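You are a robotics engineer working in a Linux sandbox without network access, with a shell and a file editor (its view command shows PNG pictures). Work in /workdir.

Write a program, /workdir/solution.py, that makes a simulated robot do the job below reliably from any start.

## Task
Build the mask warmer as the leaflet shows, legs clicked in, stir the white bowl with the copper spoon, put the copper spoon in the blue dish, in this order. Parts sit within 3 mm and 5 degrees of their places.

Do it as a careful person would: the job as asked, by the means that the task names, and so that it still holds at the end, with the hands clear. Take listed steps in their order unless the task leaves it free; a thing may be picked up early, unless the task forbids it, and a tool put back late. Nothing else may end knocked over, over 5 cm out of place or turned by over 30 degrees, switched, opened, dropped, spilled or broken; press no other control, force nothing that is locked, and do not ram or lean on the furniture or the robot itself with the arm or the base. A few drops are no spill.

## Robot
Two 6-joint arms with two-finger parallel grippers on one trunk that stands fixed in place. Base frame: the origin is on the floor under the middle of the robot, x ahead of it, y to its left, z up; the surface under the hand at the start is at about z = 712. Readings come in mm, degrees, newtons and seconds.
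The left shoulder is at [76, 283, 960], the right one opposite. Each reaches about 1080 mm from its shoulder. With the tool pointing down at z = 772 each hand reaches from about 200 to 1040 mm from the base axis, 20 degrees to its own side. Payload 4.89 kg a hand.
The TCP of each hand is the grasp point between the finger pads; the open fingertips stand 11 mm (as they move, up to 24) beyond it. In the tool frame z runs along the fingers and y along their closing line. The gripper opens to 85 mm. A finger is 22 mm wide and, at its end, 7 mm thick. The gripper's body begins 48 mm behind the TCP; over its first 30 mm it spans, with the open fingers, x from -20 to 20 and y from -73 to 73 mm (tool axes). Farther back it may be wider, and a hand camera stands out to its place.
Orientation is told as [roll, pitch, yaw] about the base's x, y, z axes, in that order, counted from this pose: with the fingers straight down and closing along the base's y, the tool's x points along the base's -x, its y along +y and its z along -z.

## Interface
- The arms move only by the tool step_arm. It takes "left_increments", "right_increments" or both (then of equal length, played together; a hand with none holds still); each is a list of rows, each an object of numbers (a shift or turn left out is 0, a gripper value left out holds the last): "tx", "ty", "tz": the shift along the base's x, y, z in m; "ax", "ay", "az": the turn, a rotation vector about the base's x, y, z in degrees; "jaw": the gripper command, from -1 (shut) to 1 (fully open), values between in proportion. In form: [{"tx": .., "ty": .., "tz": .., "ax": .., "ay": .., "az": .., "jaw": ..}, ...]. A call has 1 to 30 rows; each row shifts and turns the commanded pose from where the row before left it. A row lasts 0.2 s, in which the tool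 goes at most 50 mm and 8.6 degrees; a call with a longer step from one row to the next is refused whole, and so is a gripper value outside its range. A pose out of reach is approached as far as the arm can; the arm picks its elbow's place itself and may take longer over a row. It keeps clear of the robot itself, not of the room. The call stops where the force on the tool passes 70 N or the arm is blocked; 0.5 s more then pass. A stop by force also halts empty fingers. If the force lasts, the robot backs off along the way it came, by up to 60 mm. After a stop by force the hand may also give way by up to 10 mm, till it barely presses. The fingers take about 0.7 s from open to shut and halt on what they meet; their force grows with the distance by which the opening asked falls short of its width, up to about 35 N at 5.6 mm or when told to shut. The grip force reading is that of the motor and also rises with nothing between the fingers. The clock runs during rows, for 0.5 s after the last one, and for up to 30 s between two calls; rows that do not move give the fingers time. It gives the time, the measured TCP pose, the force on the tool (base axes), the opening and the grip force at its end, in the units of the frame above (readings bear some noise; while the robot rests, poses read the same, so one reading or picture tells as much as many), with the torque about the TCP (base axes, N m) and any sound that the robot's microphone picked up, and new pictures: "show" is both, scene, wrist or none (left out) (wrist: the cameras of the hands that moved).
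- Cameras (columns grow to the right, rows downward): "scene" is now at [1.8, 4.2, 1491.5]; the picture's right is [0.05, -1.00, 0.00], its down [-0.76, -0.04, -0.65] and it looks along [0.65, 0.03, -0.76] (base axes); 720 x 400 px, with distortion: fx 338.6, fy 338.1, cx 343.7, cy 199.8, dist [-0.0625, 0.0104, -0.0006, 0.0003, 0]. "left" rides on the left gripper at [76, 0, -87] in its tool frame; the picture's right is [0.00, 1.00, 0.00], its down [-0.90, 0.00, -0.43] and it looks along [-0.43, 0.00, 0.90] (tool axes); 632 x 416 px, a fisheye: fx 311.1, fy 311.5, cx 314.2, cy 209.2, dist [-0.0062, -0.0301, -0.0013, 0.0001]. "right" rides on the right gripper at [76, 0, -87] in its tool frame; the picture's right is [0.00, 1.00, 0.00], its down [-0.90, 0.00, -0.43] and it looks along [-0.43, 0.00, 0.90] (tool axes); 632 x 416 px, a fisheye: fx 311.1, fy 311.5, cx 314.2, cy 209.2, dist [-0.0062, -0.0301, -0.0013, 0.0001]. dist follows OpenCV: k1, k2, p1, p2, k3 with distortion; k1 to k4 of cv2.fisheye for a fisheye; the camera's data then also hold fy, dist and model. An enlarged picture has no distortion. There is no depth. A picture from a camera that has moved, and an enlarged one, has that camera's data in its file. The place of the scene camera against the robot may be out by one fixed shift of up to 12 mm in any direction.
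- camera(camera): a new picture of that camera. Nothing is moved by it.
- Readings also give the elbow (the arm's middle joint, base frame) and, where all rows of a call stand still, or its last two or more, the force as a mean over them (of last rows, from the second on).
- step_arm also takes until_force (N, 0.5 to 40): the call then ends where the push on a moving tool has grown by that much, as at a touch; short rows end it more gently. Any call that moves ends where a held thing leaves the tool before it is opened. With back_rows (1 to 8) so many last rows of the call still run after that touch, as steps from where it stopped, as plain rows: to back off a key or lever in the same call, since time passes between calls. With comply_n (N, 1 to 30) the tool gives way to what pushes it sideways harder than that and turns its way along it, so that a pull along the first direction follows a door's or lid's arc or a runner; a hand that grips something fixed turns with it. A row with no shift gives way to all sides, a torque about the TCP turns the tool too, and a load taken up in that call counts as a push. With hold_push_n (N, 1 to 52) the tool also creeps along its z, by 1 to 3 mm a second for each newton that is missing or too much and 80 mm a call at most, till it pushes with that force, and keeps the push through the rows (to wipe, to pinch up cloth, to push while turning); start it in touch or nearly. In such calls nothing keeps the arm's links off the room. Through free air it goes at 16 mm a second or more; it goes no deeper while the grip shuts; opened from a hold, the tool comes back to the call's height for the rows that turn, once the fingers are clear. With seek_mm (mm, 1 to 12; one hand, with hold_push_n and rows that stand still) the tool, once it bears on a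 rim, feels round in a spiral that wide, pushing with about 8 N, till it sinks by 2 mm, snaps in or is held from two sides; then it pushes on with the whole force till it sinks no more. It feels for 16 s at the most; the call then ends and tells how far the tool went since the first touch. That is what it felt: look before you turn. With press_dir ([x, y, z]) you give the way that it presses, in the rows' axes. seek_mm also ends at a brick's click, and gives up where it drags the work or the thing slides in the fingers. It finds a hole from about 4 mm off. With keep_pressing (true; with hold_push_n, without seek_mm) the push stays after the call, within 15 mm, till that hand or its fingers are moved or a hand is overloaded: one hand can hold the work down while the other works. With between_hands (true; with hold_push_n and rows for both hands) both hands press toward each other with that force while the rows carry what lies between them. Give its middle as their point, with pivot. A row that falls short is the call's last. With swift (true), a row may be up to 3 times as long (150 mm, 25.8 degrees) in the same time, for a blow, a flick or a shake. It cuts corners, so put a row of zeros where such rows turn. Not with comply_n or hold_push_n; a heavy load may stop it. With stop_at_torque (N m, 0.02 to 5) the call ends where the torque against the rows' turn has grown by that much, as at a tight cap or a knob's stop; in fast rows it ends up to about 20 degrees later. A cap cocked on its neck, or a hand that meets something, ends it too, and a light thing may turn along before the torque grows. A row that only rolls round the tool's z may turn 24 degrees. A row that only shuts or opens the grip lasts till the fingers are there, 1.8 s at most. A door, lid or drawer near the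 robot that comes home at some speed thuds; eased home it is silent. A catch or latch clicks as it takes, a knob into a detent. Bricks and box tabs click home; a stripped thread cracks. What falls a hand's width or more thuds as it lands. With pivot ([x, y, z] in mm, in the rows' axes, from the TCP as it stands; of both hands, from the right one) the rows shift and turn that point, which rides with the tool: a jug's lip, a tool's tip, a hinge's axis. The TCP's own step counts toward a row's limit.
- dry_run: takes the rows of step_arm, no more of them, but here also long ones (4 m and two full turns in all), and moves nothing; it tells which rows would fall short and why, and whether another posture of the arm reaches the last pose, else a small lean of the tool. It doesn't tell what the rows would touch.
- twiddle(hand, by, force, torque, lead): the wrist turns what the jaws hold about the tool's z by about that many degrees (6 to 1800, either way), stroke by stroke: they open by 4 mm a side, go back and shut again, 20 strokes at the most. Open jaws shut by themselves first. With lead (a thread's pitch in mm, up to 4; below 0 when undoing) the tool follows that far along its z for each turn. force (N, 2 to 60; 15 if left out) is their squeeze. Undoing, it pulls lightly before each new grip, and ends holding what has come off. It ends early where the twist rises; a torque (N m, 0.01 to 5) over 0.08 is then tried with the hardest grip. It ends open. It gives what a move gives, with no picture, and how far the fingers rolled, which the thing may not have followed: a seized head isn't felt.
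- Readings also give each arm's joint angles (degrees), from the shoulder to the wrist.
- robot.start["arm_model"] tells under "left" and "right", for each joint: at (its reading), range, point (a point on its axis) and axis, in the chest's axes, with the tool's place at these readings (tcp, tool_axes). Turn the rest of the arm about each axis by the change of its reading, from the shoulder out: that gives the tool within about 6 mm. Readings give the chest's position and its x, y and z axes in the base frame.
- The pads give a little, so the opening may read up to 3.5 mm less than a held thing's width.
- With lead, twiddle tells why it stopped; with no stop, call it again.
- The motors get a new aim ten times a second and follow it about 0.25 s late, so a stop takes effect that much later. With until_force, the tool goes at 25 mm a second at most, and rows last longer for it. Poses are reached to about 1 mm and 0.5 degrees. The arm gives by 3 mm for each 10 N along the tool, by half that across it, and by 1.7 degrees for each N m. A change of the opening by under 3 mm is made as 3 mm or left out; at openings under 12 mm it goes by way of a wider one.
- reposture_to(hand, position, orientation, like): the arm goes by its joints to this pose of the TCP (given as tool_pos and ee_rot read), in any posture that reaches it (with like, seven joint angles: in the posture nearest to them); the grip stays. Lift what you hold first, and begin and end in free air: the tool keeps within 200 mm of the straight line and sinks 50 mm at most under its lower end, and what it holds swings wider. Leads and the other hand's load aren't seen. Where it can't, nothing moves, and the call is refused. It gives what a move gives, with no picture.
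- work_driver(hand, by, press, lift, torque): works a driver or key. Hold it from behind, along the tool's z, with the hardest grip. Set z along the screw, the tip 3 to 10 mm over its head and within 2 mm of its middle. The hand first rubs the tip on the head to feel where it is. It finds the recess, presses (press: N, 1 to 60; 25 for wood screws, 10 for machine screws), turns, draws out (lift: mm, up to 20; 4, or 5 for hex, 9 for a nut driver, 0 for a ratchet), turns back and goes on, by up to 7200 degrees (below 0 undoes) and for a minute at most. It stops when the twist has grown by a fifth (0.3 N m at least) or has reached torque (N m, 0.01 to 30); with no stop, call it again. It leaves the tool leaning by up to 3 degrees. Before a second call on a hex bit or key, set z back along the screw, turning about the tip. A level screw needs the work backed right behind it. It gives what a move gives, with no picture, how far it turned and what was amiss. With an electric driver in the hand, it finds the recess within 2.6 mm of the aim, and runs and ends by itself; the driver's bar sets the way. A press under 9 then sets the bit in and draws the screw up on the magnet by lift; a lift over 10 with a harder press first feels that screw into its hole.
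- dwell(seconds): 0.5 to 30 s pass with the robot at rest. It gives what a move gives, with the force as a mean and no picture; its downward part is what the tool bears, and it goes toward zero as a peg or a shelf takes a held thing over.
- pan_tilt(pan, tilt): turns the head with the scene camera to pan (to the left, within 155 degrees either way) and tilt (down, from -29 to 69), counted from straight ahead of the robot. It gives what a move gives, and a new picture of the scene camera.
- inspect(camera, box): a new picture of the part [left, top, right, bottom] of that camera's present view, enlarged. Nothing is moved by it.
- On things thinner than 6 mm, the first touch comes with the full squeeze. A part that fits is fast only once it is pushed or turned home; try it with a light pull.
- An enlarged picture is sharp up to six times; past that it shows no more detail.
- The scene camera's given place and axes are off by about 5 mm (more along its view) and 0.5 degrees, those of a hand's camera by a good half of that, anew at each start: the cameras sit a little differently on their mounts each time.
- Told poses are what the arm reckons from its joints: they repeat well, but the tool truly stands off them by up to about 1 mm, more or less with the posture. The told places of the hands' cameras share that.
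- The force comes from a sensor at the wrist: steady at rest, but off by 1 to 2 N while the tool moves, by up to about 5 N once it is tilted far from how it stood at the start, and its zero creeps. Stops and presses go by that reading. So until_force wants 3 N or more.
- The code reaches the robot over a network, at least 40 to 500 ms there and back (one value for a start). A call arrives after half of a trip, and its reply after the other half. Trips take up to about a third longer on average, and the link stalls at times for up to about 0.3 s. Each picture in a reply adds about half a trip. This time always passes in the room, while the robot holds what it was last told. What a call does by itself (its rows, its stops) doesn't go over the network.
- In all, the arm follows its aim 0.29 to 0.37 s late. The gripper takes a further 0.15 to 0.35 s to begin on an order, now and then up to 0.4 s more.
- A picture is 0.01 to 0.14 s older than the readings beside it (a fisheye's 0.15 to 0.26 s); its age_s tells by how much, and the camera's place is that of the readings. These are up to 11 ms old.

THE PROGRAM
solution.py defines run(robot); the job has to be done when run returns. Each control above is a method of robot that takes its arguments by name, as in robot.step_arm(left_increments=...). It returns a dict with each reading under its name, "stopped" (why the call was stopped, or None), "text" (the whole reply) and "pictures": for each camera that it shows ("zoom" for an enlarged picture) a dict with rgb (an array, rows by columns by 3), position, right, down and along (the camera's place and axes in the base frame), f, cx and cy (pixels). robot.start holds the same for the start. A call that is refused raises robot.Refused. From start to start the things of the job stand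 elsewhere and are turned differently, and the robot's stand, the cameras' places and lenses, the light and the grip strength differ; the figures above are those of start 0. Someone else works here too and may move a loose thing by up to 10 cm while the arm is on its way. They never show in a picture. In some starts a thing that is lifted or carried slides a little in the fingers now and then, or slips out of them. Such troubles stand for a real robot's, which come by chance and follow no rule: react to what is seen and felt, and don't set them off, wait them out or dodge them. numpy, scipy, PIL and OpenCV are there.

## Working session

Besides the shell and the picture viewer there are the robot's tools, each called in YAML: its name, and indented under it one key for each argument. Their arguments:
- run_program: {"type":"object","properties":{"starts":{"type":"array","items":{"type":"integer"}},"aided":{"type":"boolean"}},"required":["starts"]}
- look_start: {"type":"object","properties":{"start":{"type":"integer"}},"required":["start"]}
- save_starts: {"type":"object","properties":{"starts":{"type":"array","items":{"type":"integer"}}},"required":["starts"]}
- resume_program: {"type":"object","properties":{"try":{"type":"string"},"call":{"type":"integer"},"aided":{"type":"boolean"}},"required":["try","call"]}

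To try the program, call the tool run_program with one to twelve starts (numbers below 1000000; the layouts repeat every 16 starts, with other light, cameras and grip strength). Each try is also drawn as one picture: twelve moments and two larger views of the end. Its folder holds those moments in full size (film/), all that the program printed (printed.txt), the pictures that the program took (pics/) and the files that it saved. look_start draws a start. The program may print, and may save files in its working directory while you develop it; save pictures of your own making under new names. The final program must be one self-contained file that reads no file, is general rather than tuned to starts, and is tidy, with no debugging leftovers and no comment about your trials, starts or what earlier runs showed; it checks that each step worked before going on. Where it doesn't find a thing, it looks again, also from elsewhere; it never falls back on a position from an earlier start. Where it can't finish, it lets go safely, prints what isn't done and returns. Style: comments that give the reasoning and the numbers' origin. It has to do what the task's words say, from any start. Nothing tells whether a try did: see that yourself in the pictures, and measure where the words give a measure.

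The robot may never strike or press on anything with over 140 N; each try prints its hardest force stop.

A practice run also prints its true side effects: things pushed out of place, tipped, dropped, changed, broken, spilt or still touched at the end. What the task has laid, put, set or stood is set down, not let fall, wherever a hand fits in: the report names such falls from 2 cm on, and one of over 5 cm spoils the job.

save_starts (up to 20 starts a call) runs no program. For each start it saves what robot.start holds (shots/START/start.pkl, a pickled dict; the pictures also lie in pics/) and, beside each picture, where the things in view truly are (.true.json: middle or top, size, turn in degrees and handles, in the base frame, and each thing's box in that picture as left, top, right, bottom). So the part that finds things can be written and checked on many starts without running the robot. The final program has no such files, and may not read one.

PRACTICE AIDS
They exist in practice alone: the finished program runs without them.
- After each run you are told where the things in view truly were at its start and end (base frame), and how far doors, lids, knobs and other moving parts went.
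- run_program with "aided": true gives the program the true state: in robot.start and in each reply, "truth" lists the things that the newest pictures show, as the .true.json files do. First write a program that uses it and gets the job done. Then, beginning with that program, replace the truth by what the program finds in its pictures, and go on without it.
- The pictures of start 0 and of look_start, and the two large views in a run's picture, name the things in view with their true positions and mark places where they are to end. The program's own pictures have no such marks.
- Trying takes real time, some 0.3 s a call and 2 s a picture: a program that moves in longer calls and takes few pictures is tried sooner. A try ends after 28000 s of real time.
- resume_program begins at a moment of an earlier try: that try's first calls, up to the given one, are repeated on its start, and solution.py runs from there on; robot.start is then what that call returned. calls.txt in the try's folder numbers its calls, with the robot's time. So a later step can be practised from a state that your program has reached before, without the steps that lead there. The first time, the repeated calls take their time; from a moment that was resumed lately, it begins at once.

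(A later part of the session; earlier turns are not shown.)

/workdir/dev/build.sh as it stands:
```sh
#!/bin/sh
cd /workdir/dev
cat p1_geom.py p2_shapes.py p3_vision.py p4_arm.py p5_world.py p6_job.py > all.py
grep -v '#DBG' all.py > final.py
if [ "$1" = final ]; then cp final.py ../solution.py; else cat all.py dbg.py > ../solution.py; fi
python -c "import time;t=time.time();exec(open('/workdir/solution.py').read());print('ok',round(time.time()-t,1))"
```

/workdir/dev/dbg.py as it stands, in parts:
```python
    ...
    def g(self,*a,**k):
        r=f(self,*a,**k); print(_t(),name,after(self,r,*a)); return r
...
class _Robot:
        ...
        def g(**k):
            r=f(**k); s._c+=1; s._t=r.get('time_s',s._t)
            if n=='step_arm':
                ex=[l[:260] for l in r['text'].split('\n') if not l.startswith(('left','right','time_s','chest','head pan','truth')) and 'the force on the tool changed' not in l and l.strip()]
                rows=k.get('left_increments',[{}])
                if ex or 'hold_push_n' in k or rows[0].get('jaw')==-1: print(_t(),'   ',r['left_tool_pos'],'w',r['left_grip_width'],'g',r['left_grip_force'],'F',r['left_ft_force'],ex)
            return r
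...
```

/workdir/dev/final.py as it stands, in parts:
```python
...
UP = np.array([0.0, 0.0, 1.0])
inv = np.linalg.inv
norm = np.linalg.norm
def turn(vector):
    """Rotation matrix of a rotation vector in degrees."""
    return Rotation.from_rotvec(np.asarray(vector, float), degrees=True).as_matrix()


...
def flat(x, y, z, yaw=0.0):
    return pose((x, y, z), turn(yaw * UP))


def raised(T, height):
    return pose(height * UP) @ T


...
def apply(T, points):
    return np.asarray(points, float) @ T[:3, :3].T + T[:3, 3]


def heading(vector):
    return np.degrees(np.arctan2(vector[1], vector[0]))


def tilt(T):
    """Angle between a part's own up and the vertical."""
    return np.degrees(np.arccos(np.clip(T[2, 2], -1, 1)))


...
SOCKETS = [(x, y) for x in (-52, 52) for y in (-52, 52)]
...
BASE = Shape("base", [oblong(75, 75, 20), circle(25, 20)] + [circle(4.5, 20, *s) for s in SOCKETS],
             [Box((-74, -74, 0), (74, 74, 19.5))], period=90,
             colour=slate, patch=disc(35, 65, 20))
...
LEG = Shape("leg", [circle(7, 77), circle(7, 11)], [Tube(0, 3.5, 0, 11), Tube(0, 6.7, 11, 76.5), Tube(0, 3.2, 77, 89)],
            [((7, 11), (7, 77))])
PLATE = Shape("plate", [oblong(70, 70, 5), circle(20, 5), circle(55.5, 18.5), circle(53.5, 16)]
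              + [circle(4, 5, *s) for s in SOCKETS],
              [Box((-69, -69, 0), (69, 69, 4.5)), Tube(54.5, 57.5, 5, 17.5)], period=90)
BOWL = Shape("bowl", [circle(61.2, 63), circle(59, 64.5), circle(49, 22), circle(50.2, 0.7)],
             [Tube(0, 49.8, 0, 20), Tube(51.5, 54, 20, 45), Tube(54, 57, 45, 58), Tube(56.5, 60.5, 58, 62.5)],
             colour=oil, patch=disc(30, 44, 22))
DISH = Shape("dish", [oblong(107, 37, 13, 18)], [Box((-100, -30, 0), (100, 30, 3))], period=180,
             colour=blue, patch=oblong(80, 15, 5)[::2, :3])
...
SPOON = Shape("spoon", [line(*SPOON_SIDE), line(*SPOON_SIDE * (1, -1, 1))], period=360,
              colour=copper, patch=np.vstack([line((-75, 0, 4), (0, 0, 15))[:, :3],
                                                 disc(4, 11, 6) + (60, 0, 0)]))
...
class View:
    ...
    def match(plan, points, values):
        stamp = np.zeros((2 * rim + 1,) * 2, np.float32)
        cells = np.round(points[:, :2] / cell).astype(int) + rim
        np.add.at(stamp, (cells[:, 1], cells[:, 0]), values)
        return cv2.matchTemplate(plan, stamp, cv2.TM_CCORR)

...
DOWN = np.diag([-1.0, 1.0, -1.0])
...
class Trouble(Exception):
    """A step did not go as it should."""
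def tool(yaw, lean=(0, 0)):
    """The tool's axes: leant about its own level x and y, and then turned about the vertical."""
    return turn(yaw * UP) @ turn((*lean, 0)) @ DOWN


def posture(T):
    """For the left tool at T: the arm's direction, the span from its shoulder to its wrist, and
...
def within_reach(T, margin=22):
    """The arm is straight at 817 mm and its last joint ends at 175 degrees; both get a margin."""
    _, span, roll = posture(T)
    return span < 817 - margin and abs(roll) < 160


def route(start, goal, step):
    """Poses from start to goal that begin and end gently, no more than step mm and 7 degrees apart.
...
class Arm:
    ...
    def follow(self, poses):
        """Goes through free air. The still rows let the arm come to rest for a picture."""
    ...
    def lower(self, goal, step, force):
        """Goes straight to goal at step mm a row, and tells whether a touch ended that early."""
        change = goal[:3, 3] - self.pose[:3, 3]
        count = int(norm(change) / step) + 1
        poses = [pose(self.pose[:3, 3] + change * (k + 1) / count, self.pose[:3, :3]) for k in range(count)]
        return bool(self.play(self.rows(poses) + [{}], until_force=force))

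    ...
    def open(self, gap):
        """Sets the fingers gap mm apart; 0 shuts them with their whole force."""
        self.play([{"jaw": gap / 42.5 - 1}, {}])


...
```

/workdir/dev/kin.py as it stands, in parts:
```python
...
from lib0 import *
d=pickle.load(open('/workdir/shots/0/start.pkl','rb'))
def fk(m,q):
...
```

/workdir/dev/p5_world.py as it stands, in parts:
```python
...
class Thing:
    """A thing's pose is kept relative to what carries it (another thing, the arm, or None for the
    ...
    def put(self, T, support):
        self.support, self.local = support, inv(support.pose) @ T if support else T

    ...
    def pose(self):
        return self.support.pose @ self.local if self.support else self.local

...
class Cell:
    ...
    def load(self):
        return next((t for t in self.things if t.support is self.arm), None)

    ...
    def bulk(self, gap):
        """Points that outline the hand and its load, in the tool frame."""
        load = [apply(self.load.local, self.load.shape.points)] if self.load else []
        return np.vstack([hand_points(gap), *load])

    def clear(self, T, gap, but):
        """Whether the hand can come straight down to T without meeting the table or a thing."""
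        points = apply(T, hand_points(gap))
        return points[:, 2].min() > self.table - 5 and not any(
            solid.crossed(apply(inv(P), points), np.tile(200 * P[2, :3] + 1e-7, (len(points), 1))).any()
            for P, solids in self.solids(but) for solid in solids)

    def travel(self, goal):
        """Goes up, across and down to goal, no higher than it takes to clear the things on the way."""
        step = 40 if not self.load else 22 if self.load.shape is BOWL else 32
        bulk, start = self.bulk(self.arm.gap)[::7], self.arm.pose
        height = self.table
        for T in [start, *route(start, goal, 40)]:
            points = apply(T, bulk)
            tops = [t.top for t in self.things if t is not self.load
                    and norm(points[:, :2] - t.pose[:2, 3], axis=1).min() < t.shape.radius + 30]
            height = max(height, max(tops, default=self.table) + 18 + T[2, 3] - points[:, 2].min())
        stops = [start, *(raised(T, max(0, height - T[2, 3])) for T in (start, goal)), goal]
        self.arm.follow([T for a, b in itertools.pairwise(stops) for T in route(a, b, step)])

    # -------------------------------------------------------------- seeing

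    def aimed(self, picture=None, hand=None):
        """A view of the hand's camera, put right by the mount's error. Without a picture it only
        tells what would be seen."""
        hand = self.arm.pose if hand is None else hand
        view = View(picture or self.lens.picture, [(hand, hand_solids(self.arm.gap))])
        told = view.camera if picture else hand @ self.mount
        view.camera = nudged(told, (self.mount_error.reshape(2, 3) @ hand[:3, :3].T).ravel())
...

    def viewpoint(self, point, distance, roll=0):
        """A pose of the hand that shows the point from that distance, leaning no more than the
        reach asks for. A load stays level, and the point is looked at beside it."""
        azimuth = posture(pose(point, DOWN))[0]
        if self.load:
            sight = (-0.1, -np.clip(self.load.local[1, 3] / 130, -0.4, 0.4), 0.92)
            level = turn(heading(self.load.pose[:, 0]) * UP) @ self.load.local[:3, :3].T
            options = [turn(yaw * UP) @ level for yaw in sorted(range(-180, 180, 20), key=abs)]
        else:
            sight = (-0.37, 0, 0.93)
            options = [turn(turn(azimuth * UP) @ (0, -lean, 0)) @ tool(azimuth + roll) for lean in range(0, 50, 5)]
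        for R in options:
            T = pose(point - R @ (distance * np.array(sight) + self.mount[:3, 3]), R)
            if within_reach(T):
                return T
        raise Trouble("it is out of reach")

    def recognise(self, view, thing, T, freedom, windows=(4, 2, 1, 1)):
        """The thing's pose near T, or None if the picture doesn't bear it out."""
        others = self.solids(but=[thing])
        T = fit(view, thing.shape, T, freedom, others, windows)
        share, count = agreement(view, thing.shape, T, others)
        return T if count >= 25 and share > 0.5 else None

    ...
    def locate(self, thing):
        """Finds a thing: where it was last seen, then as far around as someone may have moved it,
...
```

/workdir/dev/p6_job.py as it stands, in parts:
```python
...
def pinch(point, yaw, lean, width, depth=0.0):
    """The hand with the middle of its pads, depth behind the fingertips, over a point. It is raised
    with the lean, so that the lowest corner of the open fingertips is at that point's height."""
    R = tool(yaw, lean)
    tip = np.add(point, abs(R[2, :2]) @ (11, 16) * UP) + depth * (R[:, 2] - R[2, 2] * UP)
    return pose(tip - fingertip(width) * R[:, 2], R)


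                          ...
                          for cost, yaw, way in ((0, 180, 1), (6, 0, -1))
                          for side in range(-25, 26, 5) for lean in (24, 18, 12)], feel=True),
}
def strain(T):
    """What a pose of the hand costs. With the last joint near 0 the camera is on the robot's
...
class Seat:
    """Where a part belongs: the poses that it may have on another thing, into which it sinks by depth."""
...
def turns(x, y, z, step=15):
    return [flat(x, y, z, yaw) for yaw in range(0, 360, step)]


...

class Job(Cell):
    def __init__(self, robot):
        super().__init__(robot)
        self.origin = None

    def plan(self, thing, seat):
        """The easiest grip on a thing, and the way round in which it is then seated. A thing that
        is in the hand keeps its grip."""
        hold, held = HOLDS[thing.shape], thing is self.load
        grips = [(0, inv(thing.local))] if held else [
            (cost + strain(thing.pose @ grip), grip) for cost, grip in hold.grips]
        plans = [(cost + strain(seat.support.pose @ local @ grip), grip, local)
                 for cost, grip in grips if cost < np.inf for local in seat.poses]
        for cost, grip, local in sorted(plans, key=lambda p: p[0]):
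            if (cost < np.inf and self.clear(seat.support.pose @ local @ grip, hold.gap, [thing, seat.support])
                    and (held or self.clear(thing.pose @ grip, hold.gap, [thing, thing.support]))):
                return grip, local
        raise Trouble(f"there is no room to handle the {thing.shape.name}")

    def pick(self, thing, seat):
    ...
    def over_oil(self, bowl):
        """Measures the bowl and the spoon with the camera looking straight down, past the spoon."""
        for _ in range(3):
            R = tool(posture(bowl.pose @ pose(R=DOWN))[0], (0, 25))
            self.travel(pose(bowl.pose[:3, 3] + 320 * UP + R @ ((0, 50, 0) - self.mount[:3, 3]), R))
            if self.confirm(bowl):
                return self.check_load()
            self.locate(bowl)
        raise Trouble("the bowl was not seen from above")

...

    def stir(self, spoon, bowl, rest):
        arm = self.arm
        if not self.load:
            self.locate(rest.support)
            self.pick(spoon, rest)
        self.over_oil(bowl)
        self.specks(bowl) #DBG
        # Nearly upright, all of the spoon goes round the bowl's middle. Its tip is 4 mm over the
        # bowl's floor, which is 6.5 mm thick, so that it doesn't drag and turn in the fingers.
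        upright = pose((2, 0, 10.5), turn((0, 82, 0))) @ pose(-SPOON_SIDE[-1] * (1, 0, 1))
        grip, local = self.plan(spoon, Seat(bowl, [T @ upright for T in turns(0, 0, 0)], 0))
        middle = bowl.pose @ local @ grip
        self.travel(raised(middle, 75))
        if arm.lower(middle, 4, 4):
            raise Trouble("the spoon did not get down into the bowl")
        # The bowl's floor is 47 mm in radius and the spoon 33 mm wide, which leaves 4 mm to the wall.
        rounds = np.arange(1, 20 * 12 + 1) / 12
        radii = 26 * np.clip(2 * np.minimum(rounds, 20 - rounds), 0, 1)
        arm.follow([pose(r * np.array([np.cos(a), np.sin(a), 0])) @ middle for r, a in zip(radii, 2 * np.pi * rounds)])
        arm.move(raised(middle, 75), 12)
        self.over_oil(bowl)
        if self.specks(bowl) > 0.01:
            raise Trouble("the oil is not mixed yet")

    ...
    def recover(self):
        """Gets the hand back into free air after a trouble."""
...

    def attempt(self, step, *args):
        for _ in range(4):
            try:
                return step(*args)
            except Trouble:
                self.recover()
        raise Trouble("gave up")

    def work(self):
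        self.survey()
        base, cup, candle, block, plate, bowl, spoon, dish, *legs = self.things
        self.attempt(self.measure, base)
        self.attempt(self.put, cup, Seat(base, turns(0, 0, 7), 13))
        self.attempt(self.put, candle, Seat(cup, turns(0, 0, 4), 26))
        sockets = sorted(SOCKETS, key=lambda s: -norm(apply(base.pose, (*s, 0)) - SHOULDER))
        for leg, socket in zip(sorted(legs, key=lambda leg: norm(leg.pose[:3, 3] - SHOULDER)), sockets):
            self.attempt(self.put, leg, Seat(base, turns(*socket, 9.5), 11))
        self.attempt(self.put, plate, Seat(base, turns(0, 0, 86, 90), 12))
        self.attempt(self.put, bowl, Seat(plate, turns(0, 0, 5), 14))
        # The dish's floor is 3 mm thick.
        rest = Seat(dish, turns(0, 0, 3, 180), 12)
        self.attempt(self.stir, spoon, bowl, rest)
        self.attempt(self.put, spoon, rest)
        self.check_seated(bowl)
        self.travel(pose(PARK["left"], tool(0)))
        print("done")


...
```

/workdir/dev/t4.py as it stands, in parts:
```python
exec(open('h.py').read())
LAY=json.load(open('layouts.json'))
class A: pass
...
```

```bash
cd /workdir/dev; python - <<'E'
s=open('p5_world.py').read()
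a=s.index('    def travel(self'); b=s.index('    # -------------------------------------------------------------- seeing')
s=s[:a]+'''    def safe_height(self, T):
        """The height of the TCP at which the hand and its load pass 18 mm over the things near T.
        The table's other odds and ends are not known; they get 35 mm."""
        points = apply(T, self.bulk(self.arm.gap)[::7])
        tops = [t.top for t in self.things if t is not self.load
                and norm(points[:, :2] - t.pose[:2, 3], axis=1).min() < t.shape.radius + 30]
        return max([self.table + 35, *tops]) + 18 + T[2, 3] - points[:, 2].min()

    def travel(self, goal):
        """Goes up, across and down to goal, no higher than it takes to clear the things on the way."""
        step = 40 if not self.load else 22 if self.load.shape is BOWL else 32
        start = self.arm.pose
        height = max(self.safe_height(T) for T in [start, *route(start, goal, 40)])
        stops = [start, *(raised(T, max(0, height - T[2, 3])) for T in (start, goal)), goal]
        self.arm.follow([T for a, b in itertools.pairwise(stops) for T in route(a, b, step)])

'''+s[b:]
a=s.index('    def viewpoint(self'); b=s.index('    def recognise(self')
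s=s[:a]+'''    def viewpoint(self, point, distance, roll=0):
        """A pose of the hand that shows the point from that distance, leaning no more than the
        reach asks for. With a load the point is looked at beside it, and only the spoon may lean."""
        azimuth = posture(pose(point, DOWN))[0]
        if self.load and self.load.shape is not SPOON:
            sight = (-0.1, -np.clip(self.load.local[1, 3] / 130, -0.4, 0.4), 0.92)
            level = turn(heading(self.load.pose[:, 0]) * UP) @ self.load.local[:3, :3].T
            options = [turn(yaw * UP) @ level for yaw in sorted(range(-180, 180, 20), key=abs)]
        else:
            sight = (-0.25, 0.25, 0.93) if self.load else (-0.37, 0, 0.93)
            options = [turn(turn(azimuth * UP) @ (0, -lean, 0)) @ tool(azimuth + roll) for lean in range(0, 50, 5)]
        for R in options:
            T = pose(point - R @ (distance * np.array(sight) + self.mount[:3, 3]), R)
            T = raised(T, max(0, self.safe_height(T) - T[2, 3]))
            if within_reach(T):
                return T
        raise Trouble("it is out of reach")

'''+s[b:]
open('p5_world.py','w').write(s)

s=open('p6_job.py').read()
s=s.replace("for side in range(-25, 26, 5)","for side in range(-15, 16, 5)")
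s=s.replace('''        """Measures the bowl and the spoon with the camera looking straight down, past the spoon."""
        for _ in range(3):
            R = tool(posture(bowl.pose @ pose(R=DOWN))[0], (0, 25))
            self.travel(pose(bowl.pose[:3, 3] + 320 * UP + R @ ((0, 50, 0) - self.mount[:3, 3]), R))
''','''        """Measures the bowl and the spoon, with the camera looking down past the spoon."""
        for _ in range(3):
            self.travel(self.viewpoint(bowl.middle, 280))
''')
s=s.replace('''    def stir(self, spoon, bowl, rest):
        arm = self.arm
        if not self.load:
            self.locate(rest.support)
            self.pick(spoon, rest)
''','''    def draw_out(self, spoon, warmer):
        """A spoon that lies close along the warmer leaves no room for the knuckles. The hand is
        thinner the other way, so the open fingers go in behind the handle and draw it 45 mm out."""
        away = np.sign(spoon.pose[:3, 1] @ (spoon.middle - warmer.middle))
        options = [spoon.pose @ pinch((-5, -20 * away, 1), yaw, (0, lean), 55)
                   for yaw in (-90, 90) for lean in (-25, 25)]
        options = [T for T in options if strain(T) < np.inf and self.clear(T, 55, [spoon])]
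        if not options:
            raise Trouble("there is no room behind the spoon")
        goal = min(options, key=strain)
        self.arm.open(55)
        self.travel(raised(goal, 40))
        if self.arm.lower(raised(goal, 3), 3, 4):
            raise Trouble("the fingers did not get down behind the spoon")
        self.arm.lower(pose(50 * away * spoon.pose[:3, 1]) @ self.arm.pose, 4, 5)
        spoon.put(pose(45 * away * spoon.pose[:3, 1]) @ spoon.pose, None)

    def stir(self, spoon, bowl, rest):
        arm = self.arm
        if not self.load:
            self.locate(rest.support)
            try:
                self.pick(spoon, rest)
            except NoRoom:
                self.draw_out(spoon, bowl)
                self.pick(spoon, rest)
''')
s=s.replace('raise Trouble(f"there is no room to handle','raise NoRoom(f"there is no room to handle')
s=s.replace('''class Job(Cell):
''','''class NoRoom(Trouble):
    """No grip on a thing is both within reach and clear of the other things."""


class Job(Cell):
''')
a=s.index('    def attempt(self'); b=s.index('    def work(self')
s=s[:a]+'''    def attempt(self, step, *args):
        for tries in range(5):
            try:
                if tries:
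                    self.recover()
                return step(*args)
            except Trouble:
                pass
        raise Trouble("gave up")

'''+s[b:]
open('p6_job.py','w').write(s)
E
cat > t6.py <<'E'
exec(open('h.py').read())
LAY=json.load(open('layouts.json'))
class A: gap=9
d=pickle.load(open('/workdir/shots/0/start.pkl','rb'))
class R: start=d
for i,L in enumerate(LAY):
    T={k:flat(v[0],v[1],712,v[2]) for k,v in L.items() if v}
    j=Job(R)
    base=Thing(BASE,T['base']); plate=Thing(PLATE,raised(T['base'],86),base); bowl=Thing(BOWL,raised(T['base'],91),plate)
    spoon=Thing(SPOON,T['spoon']); dish=Thing(DISH,T['dish']); j.things=[base,plate,bowl,spoon,dish]+[Thing(LEG,T['base']@flat(*s,9.5),base) for s in SOCKETS]
    try: g,seat=j.plan(spoon,Seat(dish,turns(0,0,3,180),12))
    except NoRoom:
        away = np.sign(spoon.pose[:3, 1] @ (spoon.middle - bowl.middle))
        print([(round(strain(T),1),j.clear(T,55,[spoon])) for T in [spoon.pose @ pinch((-5, -20 * away, 1), yaw, (0, lean), 55) for yaw in (-90, 90) for lean in (-25, 25)]])
        spoon.put(pose(45 * away * spoon.pose[:3, 1]) @ spoon.pose, None); g,seat=j.plan(spoon,Seat(dish,turns(0,0,3,180),12))
    spoon.support=j.arm; spoon.local=inv(g)
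    V=j.viewpoint(bowl.middle,280); eye=(V@j.mount)[:3,3]-bowl.middle
    print(i,g[:3,2].round(2),np.round(posture(V)),round(180-tilt(V)),eye.round(),round(np.degrees(np.arccos(eye[2]/norm(eye)))))
E
python t6.py; ./build.sh
```

```text
0 [ 0.21 -0.   -0.98] [-26. 790.   5.] 0 [-91. -39. 260.] 21
1 [ 0.31 -0.   -0.95] [-23. 766.   5.] 5 [-110.  -37.  253.] 25
2 [ 0.31 -0.   -0.95] [-37. 768.   5.] 0 [-96. -23. 260.] 21
3 [ 0.41  0.   -0.91] [-28. 762.   5.] 10 [-132.  -20.  244.] 29
4 [ 0.41 -0.   -0.91] [-25. 746.   5.] 0 [-90. -42. 260.] 21
[(np.float64(0.1), True), (np.float64(0.1), False), (inf, False), (np.float64(4.8), False)]
5 [ 0.41 -0.   -0.91] [-32. 682.   6.] 0 [-94. -32. 260.] 21
6 [ 0.41 -0.   -0.91] [-32. 728.   5.] 0 [-94. -30. 260.] 21
7 [ 0.4  -0.17 -0.9 ] [-29. 735.   5.] 0 [-92. -36. 260.] 21
8 [ 0.41  0.   -0.91] [-26. 790.   5.] 0 [-91. -39. 260.] 21
9 [ 0.41 -0.   -0.91] [-36. 723.   5.] 0 [-96. -24. 260.] 21
10 [ 0.41  0.   -0.91] [-37. 778.   5.] 5 [-116.   -9.  253.] 25
11 [ 0.41 -0.   -0.91] [-26. 790.   5.] 0 [-91. -39. 260.] 21
12 [ 0.41 -0.   -0.91] [-22. 758.   5.] 0 [-87. -47. 260.] 21
13 [ 0.21 -0.   -0.98] [-31. 789.   5.] 5 [-114.  -22.  253.] 25
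14 [ 0.41  0.   -0.91] [-28. 762.   5.] 10 [-132.  -20.  244.] 29
15 [ 0.41 -0.   -0.91] [-29. 735.   5.] 0 [-92. -36. 260.] 21
ok 0.3
```

run_program:
  starts: [48,53,56]

```text
start 48: the program ran to its end; ended at 576 s after 264 calls; force stops 0; side effects: none; picture: runs/035_start48/film.png
truly, at the start (base frame, mm): red candle cup middle [580.0, -33.0, 727.0], turned 127.0 degrees; beeswax candle middle [462.0, -5.0, 732.0], turned 83.0 degrees; warming plate middle [963.0, 150.0, 721.0], turned 45.0 degrees; white bowl middle [645.0, -150.0, 744.0], turned -42.0 degrees; brass leg middle [901.0, 318.0, 765.0], turned -69.0 degrees; brass leg middle [854.0, 300.0, 765.0], turned -69.0 degrees; brass leg middle [808.0, 282.0, 765.0], turned -69.0 degrees; brass leg middle [761.0, 263.0, 765.0], turned -69.0 degrees; copper spoon middle [648.0, 102.0, 720.0], turned 61.0 degrees; blue dish top [536.0, -241.0, 715.0], turned -39.0 degrees; leg block middle [831.0, 291.0, 722.0], turned -159.0 degrees; blue dish middle [536.0, -241.0, 719.0], turned -39.0 degrees; flat oil bottle middle [512.0, -389.0, 721.0], turned -55.0 degrees; wrapped shea bar middle [446.0, -333.0, 722.0], turned -127.0 degrees; honey tin middle [383.0, -276.0, 722.0], turned -135.0 degrees; warmer base middle [768.0, -4.0, 722.0], turned -135.0 degrees
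truly, at the end (base frame, mm): red candle cup middle [766.0, -5.0, 734.0], turned 142.0 degrees; beeswax candle middle [767.0, -5.0, 743.0], turned 99.0 degrees; warming plate middle [766.0, -3.0, 807.0], turned -44.0 degrees; white bowl middle [766.0, -4.0, 835.0], turned -26.0 degrees; brass leg middle [693.0, -5.0, 766.0], turned -105.0 degrees; brass leg middle [766.0, 69.0, 766.0], turned -90.0 degrees; brass leg middle [767.0, -78.0, 766.0], turned -105.0 degrees; brass leg middle [840.0, -4.0, 766.0], turned -72.0 degrees; copper spoon middle [537.0, -239.0, 724.0], turned 141.0 degrees; blue dish top [536.0, -241.0, 715.0], turned -39.0 degrees; pink gift box left side middle [338.0, -605.0, 713.0], turned to 0.0 degrees (shut 90.0, open 0.0); pink gift box left back ear middle [271.0, -672.0, 713.0], turned to 0.0 degrees (shut 90.0, open 0.0)
truly, parts that move: pink gift box left side turns from 90 (shut) to 0 (open) degrees: 0 at the start, 0 to 0 on the way, 0 at the end; pink gift box left back ear turns from 90 (shut) to 0 (open) degrees: 0 at the start, 0 to 0 on the way, 0 at the end; pink gift box inner wall turns from 90 (shut) to 0 (open) degrees: 0 at the start, 0 to 0 on the way, 0 at the end; pink gift box wall top turns from 90 (shut) to 0 (open) degrees: -0 at the start, -0 to -0 on the way, -0 at the end
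cpu 26 [] | done

start 53: the program ran to its end; ended at 621 s after 304 calls; force stops 0; side effects: none; picture: runs/035_start53/film.png
truly, at the start (base frame, mm): red candle cup middle [396.0, -48.0, 727.0], turned 104.0 degrees; beeswax candle middle [502.0, 161.0, 732.0], turned 141.0 degrees; warming plate middle [808.0, 85.0, 721.0], turned -137.0 degrees; white bowl middle [537.0, -183.0, 744.0], turned 62.0 degrees; brass leg middle [781.0, 356.0, 765.0], turned -25.0 degrees; brass leg middle [760.0, 311.0, 765.0], turned -25.0 degrees; brass leg middle [739.0, 265.0, 765.0], turned -25.0 degrees; brass leg middle [718.0, 220.0, 765.0], turned -25.0 degrees; copper spoon middle [557.0, 87.0, 720.0], turned 44.0 degrees; blue dish top [386.0, -249.0, 715.0], turned -41.0 degrees; leg block middle [749.0, 288.0, 722.0], turned -115.0 degrees; leaflet middle [857.0, -153.0, 845.0], turned -136.0 degrees; blue dish middle [386.0, -249.0, 719.0], turned -41.0 degrees; warmer base middle [626.0, -4.0, 722.0], turned -135.0 degrees; flat oil bottle middle [371.0, -389.0, 721.0], turned -55.0 degrees; purple nozzle middle [923.0, 378.0, 736.0], turned -45.0 degrees
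truly, at the end (base frame, mm): red candle cup middle [623.0, -2.0, 734.0], turned 120.0 degrees; beeswax candle middle [625.0, -2.0, 743.0], turned 126.0 degrees; warming plate middle [623.0, -3.0, 807.0], turned -135.0 degrees; white bowl middle [623.0, -3.0, 835.0], turned 77.0 degrees; brass leg middle [550.0, -3.0, 766.0], turned -59.0 degrees; brass leg middle [624.0, 71.0, 766.0], turned -31.0 degrees; brass leg middle [624.0, -76.0, 766.0], turned -57.0 degrees; copper spoon middle [385.0, -264.0, 724.0], turned 144.0 degrees; blue dish top [386.0, -249.0, 715.0], turned -41.0 degrees; blue dish middle [386.0, -249.0, 719.0], turned -41.0 degrees; wrapped shea bar middle [305.0, -333.0, 722.0], turned -127.0 degrees; honey tin middle [241.0, -276.0, 722.0], turned -135.0 degrees; flat oil bottle middle [371.0, -389.0, 721.0], turned -55.0 degrees; pink gift box inner wall middle [225.0, -420.0, 713.0], turned to 0.0 degrees (shut 90.0, open 0.0); pink gift box wall top middle [206.0, -439.0, 713.0], turned to -0.0 degrees (shut 90.0, open 0.0); pink gift box front wall middle [186.0, -459.0, 713.0], turned to -0.0 degrees (shut 90.0, open 0.0)
truly, parts that move: second window handle turns from 0 (shut) to 90 (open) degrees: 0 at the start, 0 to 0 on the way, 0 at the end; second window sash turns from 0 (shut) to 80 (open) degrees: 0 at the start, 0 to 0 on the way, 0 at the end; pink gift box left front ear turns from 90 (shut) to 0 (open) degrees: -0 at the start, -0 to -0 on the way, -0 at the end; pink gift box inner wall turns from 90 (shut) to 0 (open) degrees: 0 at the start, 0 to 0 on the way, 0 at the end; pink gift box wall top turns from 90 (shut) to 0 (open) degrees: -0 at the start, -0 to -0 on the way, -0 at the end; pink gift box front wall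 turns from 90 (shut) to 0 (open) degrees: -0 at the start, -0 to -0 on the way, -0 at the end
cpu 42 ['[43s c22] the base was not found', '[421s c230] there is no room to handle the spoon', '[464s c247] the fingers did not shut on the spoon', '[591s c288] the spoon has slipped out', '[598s c292] there is no room to handle the spoon', '[606s c296] there is no room to handle the spoon', '[614s c300] there is no room to handle the spoon'] | <run_path>.Trouble: gave up

start 56: the program ran to its end; ended at 435 s after 250 calls; force stops 0; side effects: warm spoon is still touched; picture: runs/035_start56/film.png
truly, at the start (base frame, mm): red candle cup middle [549.0, -94.0, 727.0], turned 27.0 degrees; beeswax candle middle [464.0, -51.0, 732.0], turned 40.0 degrees; warming plate middle [997.0, 149.0, 721.0], turned 74.0 degrees; white bowl middle [685.0, -172.0, 744.0], turned 158.0 degrees; brass leg middle [921.0, 298.0, 765.0], turned -38.0 degrees; brass leg middle [891.0, 258.0, 765.0], turned -38.0 degrees; brass leg middle [860.0, 219.0, 765.0], turned -38.0 degrees; brass leg middle [829.0, 179.0, 765.0], turned -38.0 degrees; copper spoon middle [627.0, 135.0, 720.0], turned 41.0 degrees; blue dish top [553.0, -272.0, 715.0], turned -52.0 degrees; blue dish middle [553.0, -272.0, 719.0], turned -52.0 degrees; wrapped shea bar middle [446.0, -333.0, 722.0], turned -127.0 degrees; flat oil bottle middle [512.0, -389.0, 721.0], turned -55.0 degrees; honey tin middle [383.0, -276.0, 722.0], turned -135.0 degrees; warmer base middle [768.0, -4.0, 722.0], turned -135.0 degrees
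truly, at the end (base frame, mm): red candle cup middle [767.0, -4.0, 734.0], turned 42.0 degrees; beeswax candle middle [766.0, -4.0, 743.0], turned 61.0 degrees; warming plate middle [768.0, -4.0, 807.0], turned 45.0 degrees; white bowl middle [768.0, -4.0, 835.0], turned 173.0 degrees; brass leg middle [693.0, -4.0, 766.0], turned -79.0 degrees; brass leg middle [766.0, 70.0, 766.0], turned -43.0 degrees; brass leg middle [767.0, -78.0, 766.0], turned -57.0 degrees; copper spoon middle [740.0, -45.0, 1031.0], turned -4.0 degrees; blue dish top [553.0, -272.0, 715.0], turned -52.0 degrees; warmer base middle [767.0, -4.0, 722.0], turned -135.0 degrees; leaflet middle [968.0, -198.0, 845.0], turned -134.0 degrees; pink gift box left side middle [338.0, -605.0, 713.0], turned to 0.0 degrees (shut 90.0, open 0.0); pink gift box left back ear middle [271.0, -672.0, 713.0], turned to 0.0 degrees (shut 90.0, open 0.0); blue dish middle [553.0, -272.0, 719.0], turned -52.0 degrees
truly, parts that move: pink gift box left side turns from 90 (shut) to 0 (open) degrees: 0 at the start, 0 to 0 on the way, 0 at the end; pink gift box left back ear turns from 90 (shut) to 0 (open) degrees: 0 at the start, 0 to 0 on the way, 0 at the end; pink gift box inner wall turns from 90 (shut) to 0 (open) degrees: 0 at the start, 0 to 0 on the way, 0 at the end; pink gift box wall top turns from 90 (shut) to 0 (open) degrees: -0 at the start, -0 to -0 on the way, -0 at the end
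cpu 24 ['[102s c53] stopped in row 7 (left hand): the held thing left the tool; the ', '[426s c242] the arm fell short of its aim', '[428s c244] the arm fell short of its aim', '[430s c246] the arm fell short of its aim', '[432s c248] the arm fell short of its aim', '[435s c250] the arm fell short of its aim', '[435s c250] gave up'] | <run_path>.Trouble: gave up
```

```bash
cd /workdir/runs; cat > /workdir/dev/lg.sh <<'E'
#!/bin/sh
# lg.sh run start from_call to_call
awk -v a=$3 -v b=$4 '{ if (match($0,/^\[[0-9]+s c[0-9]+\]/)) { s=substr($0,RSTART,RLENGTH); sub(/.* c/,"",s); sub(/\]/,"",s); c=s+0 } if (c>=a && c<=b) print }' /workdir/runs/$1_start$2/log.txt | grep -v "^  File\|~~~\|^    [a-z]\|ease_off" | sed 's/array//g; s/  */ /g' | cut -c1-${5:-190}
E
chmod +x ../dev/lg.sh; L=../dev/lg.sh; echo 48; $L 035 48 222 300; echo 53; $L 035 53 0 28; $L 035 53 230 292; echo 56; $L 035 56 50 62 300; $L 035 56 236 243
```

```text
48
[448s c222] [640.0, 88.0, 737.7] w 8.4 g 38.4 F [-0.2, -0.1, 0.9] []
[450s c224] #65 check_load spoon ok (647.1,103.6,742.0 y61.1 t0.7) d=[ 0.1 -0.1 -0. ] r=[-0.2 -0.6 0. ] ag=0.85/86 col=0.58
 in hand spoon [-1.2 0.5 0.4] [-0.5 0.6 0.1] w 8.4
[460s c227] #66 confirm bowl ok (765.5,-3.6,802.6 y15.7 t0.0) d=[-0.9 0.6 0. ] r=[0. 0. 0.] ag=0.83/252 col=1.00
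[460s c228] #67 check_load spoon ok (735.2,-68.8,979.6 y158.8 t11.7) d=[ 0. -0. 0.2] r=[-0.2 0. -0. ] ag=0.87/82 col=0.51
 in hand spoon [0.5 0.6 0.8] [-0.9 -0.5 -0.2] w 8.4
[460s c229] plan ('spoon', 'pick', ([-27., 789., 5.]), 'lean', 0, 'place', ([-24., 555., 3.]))
[471s c231] lower (False, ([-0.1, 0.8, 0.2]), [1.6, 0.2, 0.0], '(782.8,-7.4,898.8 y167.4 t81.9)')
[536s c243] #68 confirm bowl ok (765.8,-3.7,802.6 y15.7 t0.0) d=[ 0.3 -0.1 0. ] r=[0. 0. 0.] ag=0.89/252 col=1.00
[536s c244] #69 check_load spoon ok (735.2,-68.1,980.5 y159.0 t11.8) d=[ 0. -0. 0.1] r=[-0. 0. 0.] ag=0.84/82 col=0.51
 in hand spoon [ 0.2 -0.2 0.6] [ 0.6 -0.1 0. ] w 8.4
[536s c245] plan ('spoon', 'pick', ([-27., 789., 5.]), 'lean', 0, 'place', ([-44., 771., 5.]))
[543s c247] #70 confirm dish ok (536.7,-241.3,711.6 y140.9 t0.0) d=[-0. 0.4 0. ] r=[ 0. 0. -0.2] ag=0.92/89 col=0.17
[543s c248] #71 check_load spoon ok (537.2,-241.9,737.8 y141.6 t4.3) d=[-0.2 -0.1 -0.2] r=[-1.3 1.1 0. ] ag=0.78/88 col=0.53
 in hand spoon [ 0.7 -0.5 0.3] [3.8 2.2 0.3] w 8.4
[546s c250] #72 confirm dish ok (537.0,-241.0,711.6 y141.0 t0.0) d=[0.3 0.3 0. ] r=[0. 0. 0.] ag=0.93/87 col=0.14
[546s c251] #73 check_load spoon ok (537.1,-240.7,738.8 y141.3 t0.3) d=[ 0. -0. -0.2] r=[0. 0.5 0. ] ag=0.82/91 col=0.55
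 in hand spoon [0.3 0.6 1. ] [ 0.1 -0.4 -0.2] w 8.4
[550s c253] line_up [ 0.2 1.2 17. ]
[553s c254] lower (True, ([ 0.3, -0.3, 6.3]), [-0.2, -0.2, 1.2], '(537.5,-240.1,717.9 y140.8 t0.3)')
[553s c255] #74 check_load spoon ok (536.5,-239.9,714.2 y141.0 t5.9) d=[-0. -0. -0.1] r=[-0. 0.4 0. ] ag=0.86/91 col=0.53
 in hand spoon [-1. 0.2 -3.8] [2.3 5.7 0.4] w 8.4
[562s c260] #75 check_seated spoon ok (536.8,-239.4,715.1 y140.6 t1.3) d=[-0.1 1.6 0.5] r=[-1.1 0.6 -0.4] ag=0.78/132 col=0.45
[568s c263] #76 check_seated bowl ok (766.4,-3.8,802.4 y15.7 t0.5) d=[ 0.6 -0.1 -0.2] r=[-0.3 -0.4 -0. ] ag=0.88/257 col=0.82
done
53
[20s c9] #1 spot base NO (627.5,-0.7,712.0 y45.1 t0.0) d=[1.8 0.7 0. ] r=[0. 0. 0.] ag=0.48/355 col=0.80
[20s c9] #2 spot base NO (597.6,30.5,712.0 y40.6 t0.0) d=[0.3 0.6 0. ] r=[0. 0. 0.2] ag=0.31/355 col=0.72
[20s c9] #3 spot base NO (661.5,33.9,712.0 y45.7 t0.0) d=[ 1.5 -0.3 0. ] r=[0. 0. 0.6] ag=0.27/352 col=0.51
[20s c9] #4 spot base NO (596.8,-31.6,712.0 y45.2 t0.0) d=[ 1. -0.3 0. ] r=[0. 0. 0.1] ag=0.19/355 col=0.68
[22s c11] #5 spot base NO (625.2,-1.2,712.0 y45.0 t0.0) d=[-0.9 0.8 0. ] r=[0. 0. 0.4] ag=0.46/355 col=1.00
[22s c11] #6 spot base NO (587.7,32.6,712.0 y46.6 t0.0) d=[-1.3 -0.5 0. ] r=[ 0. 0. -0.2] ag=0.34/355 col=0.67
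[22s c11] #7 spot base NO (589.8,-35.6,712.0 y44.3 t0.0) d=[ 0.7 -0.5 0. ] r=[ 0. 0. -0.4] ag=0.31/355 col=0.69
[22s c11] #8 spot base NO (661.8,-37.0,712.0 y44.0 t0.0) d=[0.6 0.1 0. ] r=[ 0. 0. -0.7] ag=0.18/355 col=0.64
[36s c18] #9 spot base NO (626.9,-0.6,712.0 y45.1 t0.0) d=[1.5 1. 0. ] r=[ 0. 0. -0.6] ag=0.45/355 col=0.98
[36s c18] #10 spot base NO (590.0,35.9,712.0 y45.8 t0.0) d=[0.3 1.8 0. ] r=[0. 0. 0.1] ag=0.37/355 col=0.67
[36s c18] #11 spot base NO (588.8,-35.0,712.0 y45.8 t0.0) d=[-0.9 0.6 0. ] r=[0. 0. 0.1] ag=0.28/355 col=0.68
[36s c18] #12 spot base NO (660.3,32.2,712.0 y44.1 t0.0) d=[ 0.8 -0.4 0. ] r=[0. 0. 0.1] ag=0.27/355 col=0.61
[39s c20] #13 spot base NO (814.4,88.0,712.0 y42.7 t0.0) d=[ 0.8 -0.4 0. ] r=[0. 0. 0.4] ag=0.43/355 col=0.31
[39s c20] #14 spot base NO (772.8,97.9,712.0 y34.5 t0.0) d=[ 1.1 -1.4 0. ] r=[0. 0. 0.7] ag=0.33/355 col=0.19
[39s c20] #15 spot base NO (794.2,48.7,712.0 y44.5 t0.0) d=[-0.8 -1. 0. ] r=[0. 0. 0.5] ag=0.41/355 col=0.03
[39s c20] #16 spot base NO (802.2,146.2,712.0 y59.8 t0.0) d=[-0.5 -1.1 0. ] r=[0. 0. 0.6] ag=0.25/347 col=0.13
[43s c22] #17 spot base NO (623.1,0.9,712.0 y44.8 t0.0) d=[-0.4 1. 0. ] r=[0. 0. 0.8] ag=0.49/355 col=0.70
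[43s c22] #18 spot base NO (587.4,32.2,712.0 y46.3 t0.0) d=[-0.5 -0.3 0. ] r=[ 0. 0. -1.1] ag=0.31/355 col=0.67
[43s c22] #19 spot base NO (589.9,-27.5,712.0 y40.6 t0.0) d=[ 0.5 -1.1 0. ] r=[ 0. 0. -0.] ag=0.23/344 col=0.60
[43s c22] #20 spot base NO (654.1,32.3,712.0 y45.3 t0.0) d=[ 2.7 -0.2 0. ] r=[ 0. 0. -2.] ag=0.34/355 col=0.46
[43s c22] TROUBLE the base was not found
[49s c26] #21 spot base NO (627.3,-0.8,712.0 y45.1 t0.0) d=[1.6 0.7 0. ] r=[ 0. 0. -0.] ag=0.46/355 col=0.77
[49s c26] #22 spot base NO (598.3,29.5,712.0 y40.7 t0.0) d=[ 1.1 -0.4 0. ] r=[0. 0. 0.3] ag=0.29/355 col=0.73
[49s c26] #23 spot base NO (658.9,33.5,712.0 y45.6 t0.0) d=[0.4 0.7 0. ] r=[0. 0. 0.5] ag=0.23/355 col=0.50
[49s c26] #24 spot base NO (595.9,-31.9,712.0 y47.8 t0.0) d=[ 0.1 -0.5 0. ] r=[0. 0. 1.2] ag=0.22/355 col=0.63
[51s c28] #25 spot base ok (624.4,-1.9,712.0 y45.2 t0.0) d=[-1.7 0. 0. ] r=[0. 0. 0.5] ag=0.55/355 col=1.00
[421s c230] #86 spot spoon ok (558.3,87.2,712.0 y44.3 t0.0) d=[0.1 0.4 0. ] r=[0. 0. 1.1] ag=0.92/132 col=0.92
[421s c230] TROUBLE there is no room to handle the spoon
[433s c233] lower (False, ([ 0.1, 0.1, -0.4]), [-0.4, -0.3, 0.2], '')
[436s c234] lower (False, ([-0.6, 0.3, -0.1]), [0.2, -1.0, -1.0], '')
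[442s c237] #87 spot spoon ok (530.8,121.4,712.0 y45.3 t0.0) d=[1. 0.5 0. ] r=[0. 0. 0.2] ag=0.80/132 col=0.65
[442s c237] plan ('spoon', 'pick', ([ -30., 429., -106.]), 'lean', 24, 'place', ([-52., 753., 10.]))
[455s c241] #88 confirm spoon ok (529.9,121.8,712.0 y46.3 t0.0) d=[-0.9 0.4 0. ] r=[0. 0. 0.9] ag=0.54/116 col=0.54
[459s c243] lower (False, ([ 0.1, -0.2, -0.1]), [-0.1, -0.3, -1.1], '')
[461s c244] lower (True, ([ 0.4, -0.1, 3.7]), [-0.7, -0.4, -0.4], '')
[461s c245] #89 confirm spoon ok (529.5,121.4,712.0 y47.4 t0.0) d=[-0.4 -0.4 0. ] r=[0. 0. 1.1] ag=0.61/104 col=0.51
[463s c246] [516.9, 107.8, 738.2] w 2.9 g 30.1 F [-0.8, -0.6, -1.1] []
[464s c247] TROUBLE the fingers did not shut on the spoon
[474s c251] #90 spot dish ok (387.3,-249.1,712.0 y139.4 t0.0) d=[ 0. -0. 0.] r=[ 0. 0. -0.3] ag=0.76/176 col=0.89
[481s c254] #91 spot spoon ok (525.1,125.3,712.0 y64.1 t0.0) d=[1.3 1.1 0. ] r=[0. 0. 0.2] ag=0.89/132 col=0.57
[481s c254] plan ('spoon', 'pick', ([-31., 460., -85.]), 'lean', 24, 'place', ([-52., 753., 10.]))
[493s c258] #92 confirm spoon ok (524.9,124.3,712.0 y65.6 t0.0) d=[-0.2 -1. 0. ] r=[0. 0. 1.5] ag=0.86/116 col=0.58
[497s c260] lower (False, ([-0. , -0.2, -0.2]), [-0.8, 0.5, -0.5], '')
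[499s c261] lower (True, ([-0.1, -0.3, 3.8]), [-0.6, 0.4, 0.1], '')
[499s c262] #93 confirm spoon ok (525.1,124.5,712.0 y65.7 t0.0) d=[0.1 0.2 0. ] r=[0. 0. 0.1] ag=0.76/106 col=0.70
[500s c263] [516.8, 106.3, 738.5] w 8.8 g 35.8 F [-0.9, 0.4, -0.3] []
[503s c265] #94 check_load spoon ok (522.9,124.5,742.8 y65.0 t8.3) d=[-0.2 -0. 0.2] r=[ 0.4 0.6 -0.1] ag=0.88/92 col=0.74
 in hand spoon [-1.8 -0.4 0.9] [7.2 1.1 4. ] w 8.8
[512s c268] #95 confirm bowl ok (624.1,-2.2,803.0 y15.5 t0.0) d=[-0.2 0.6 0. ] r=[ 0. 0. -0.] ag=0.75/251 col=0.86
[512s c269] #96 check_load spoon ok (592.2,-67.7,977.2 y154.0 t25.3) d=[-0.1 -0.1 0.3] r=[-0.4 0.2 -0.3] ag=0.83/95 col=0.93
 in hand spoon [-0.1 -0.6 0.4] [ 1.5 -0.7 0.6] w 8.8
[512s c270] plan ('spoon', 'pick', ([-32., 680., 6.]), 'lean', 0, 'place', ([-29., 438., 4.]))
[522s c272] lower (False, ([-0.6, -0.3, -1.1]), [-1.9, -0.6, -1.8], '(639.2,-11.4,898.0 y151.7 t82.1)')
[584s c284] #97 confirm bowl ok (623.8,-2.4,803.0 y15.5 t0.0) d=[-0.2 -0.2 0. ] r=[0. 0. 0.] ag=0.81/253 col=0.83
[584s c285] #98 check_load spoon ok (591.4,-68.0,977.6 y155.9 t27.9) d=[-0.1 -0.1 0.1] r=[-0.7 0.2 -0.3] ag=0.80/88 col=0.88
 in hand spoon [-0.5 -1.1 0.1] [ 4.1 -0.4 -0.3] w 8.5
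[584s c286] plan ('spoon', 'pick', ([-32., 678., 6.]), 'lean', 0, 'place', ([-56., 776., 18.]))
[591s c288] #99 confirm dish ok (388.8,-251.5,712.0 y139.2 t0.0) d=[ 1.5 -2.4 0. ] r=[ 0. 0. -0.2] ag=0.84/101 col=0.41
[591s c288] TROUBLE the spoon has slipped out
[598s c292] #100 spot spoon ok (384.8,-264.9,712.0 y143.7 t0.0) d=[-1.7 1.1 0. ] r=[0. 0. 0.9] ag=0.84/126 col=0.39
[598s c292] TROUBLE there is no room to handle the spoon
56
[98s c50] lower (False, ([0.2, 0.7, 0.4]), [-0.3, 0.4, 0.1], '')
[98s c51] #14 confirm candle ok (464.5,-50.8,712.1 y0.0 t0.0) d=[-0.1 -0.1 0. ] r=[0. 0. 0.] ag=0.99/121 col=0.48
[101s c52] [464.8, -50.1, 763.9] w 37.6 g 29.2 F [-0.4, 0.6, 0.8] []
[102s c53] [464.6, -50.1, 788.7] w 16.8 g 1.9 F [0.2, 0.1, -0.2] ['stopped in row 7 (left hand): the held thing left the tool; the commanded pose is now the measured one']
[102s c53] TROUBLE stopped in row 7 (left hand): the held thing left the tool; the commanded pose is now the measured one
[109s c57] #15 spot candle ok (465.5,-50.0,712.1 y0.0 t0.0) d=[-0.4 -0.6 0. ] r=[0. 0. 0.] ag=0.99/123 col=1.00
[109s c57] plan ('candle', 'pick', ([-37., 508., 7.]), 'lean', 0, 'place', ([-22., 717., 6.]))
[113s c60] #16 confirm candle ok (464.7,-50.0,712.1 y0.0 t0.0) d=[-0.9 0. 0. ] r=[0. 0. 0.] ag=0.99/122 col=0.26
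[117s c62] lower (False, ([ 0.2, 0. , -0.2]), [-0.4, 0.0, 0.9], '')
[414s c236] #68 check_load spoon ok (626.3,133.5,743.0 y40.2 t2.9) d=[-0.1 -0.2 0.1] r=[-0.2 -0.1 -0. ] ag=0.88/92 col=1.00
 in hand spoon [-0.5 -1.2 0.9] [ 2. 2.2 -0.2] w 8.4
[421s c238] #69 confirm bowl ok (768.6,-3.6,803.1 y15.2 t0.0) d=[0.2 0.2 0. ] r=[ 0. 0. -0.] ag=0.84/251 col=0.99
[421s c239] #70 check_load spoon ok (753.3,-74.7,980.0 y-21.9 t25.7) d=[-0.1 -0. 0.3] r=[-0.1 0.1 -0. ] ag=0.90/92 col=0.17
 in hand spoon [-0.3 -0.1 1.9] [-0.4 -0.7 0.3] w 8.4
[421s c240] plan ('spoon', 'pick', ([-27., 791., 5.]), 'lean', 0, 'place', ([ -8., 771., 53.]))
[426s c242] TROUBLE the arm fell short of its aim
```

```bash
cd /workdir/runs; tail -12 035_start56/calls.txt | cut -c1-260; grep ease_off 035_start56/log.txt | tail -5; cat ../dev/kin.py | head -50; python - <<'E'
import pickle
d=pickle.load(open('/workdir/shots/0/start.pkl','rb'))
for j in d['arm_model']['left']['joints']: print(j)
E
```

```text
239 421.2 s camera
240 421.7 s inspect
241 423.9 s step_arm
242 425.7 s step_arm
243 427.0 s step_arm
244 428.0 s step_arm
245 429.3 s step_arm
246 430.1 s step_arm
247 431.4 s step_arm
248 432.4 s step_arm
249 433.7 s step_arm
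250 434.8 s step_arm
[304s c173] ease_off ([692.8, -3.9, 770.6], [5.4, -2.9, 0.0])
[426s c242] ease_off ([745.3, -50.3, 1001.4], [-0.6, 0.4, -0.1])
[428s c244] ease_off ([742.4, -48.8, 1015.3], [-0.6, 0.7, -0.6])
[430s c246] ease_off ([740.3, -47.7, 1028.1], [-0.3, 0.8, 0.0])
[432s c248] ease_off ([737.2, -45.7, 1042.8], [-0.6, 0.5, -0.5])
import numpy as np,pickle
from scipy.spatial.transform import Rotation as Rot
from scipy.optimize import least_squares
from lib0 import *
d=pickle.load(open('/workdir/shots/0/start.pkl','rb'))
def fk(m,q):
    R=np.eye(3);t=np.zeros(3);pts=[]
    for a,p,q0,qq in zip(m['axis'],m['point'],m['at'],q):
        a=np.array(a);p=np.array(p)
        pts.append(R@p+t)
        if not a.any(): continue
        Q=Rot.from_rotvec(a/np.linalg.norm(a)*np.radians(qq-q0)).as_matrix()
        t=t+R@(p-Q@p);R=R@Q
    return R@np.array(m['tcp'])+t+[0,0,960],R@np.array(m['tool_axes']).T,np.array(pts)+[0,0,960]
if __name__=='__main__':
    for h in ('left','right'):
        m=d['arm_model'][h]
        print(fk(m,[0,0,0,90,90,90,0]))
    for s in range(6):
        e=pickle.load(open(f'/workdir/shots/{s}/start.pkl','rb'))
        for h in ('left','right'):
            R=Rot.from_euler('xyz',e[h+'_ee_rot'],degrees=True).as_matrix()@DOWN
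            c=e['pictures'][h]
            print(s,h,(R.T@(c['position']-np.array(e[h+'_tool_pos']))).round(1),(R.T@c['along']).round(4),(R.T@c['right']).round(4),c['f'],c['fy'],c['cx'],c['cy'],c['dist'])
        c=e['pictures']['scene'];print(c['position'],c['f'],c['cx'],c['cy'],c['rgb'].shape)Traceback (most recent call last):
  File "<stdin>", line 3, in <module>
KeyError: 'joints'
```

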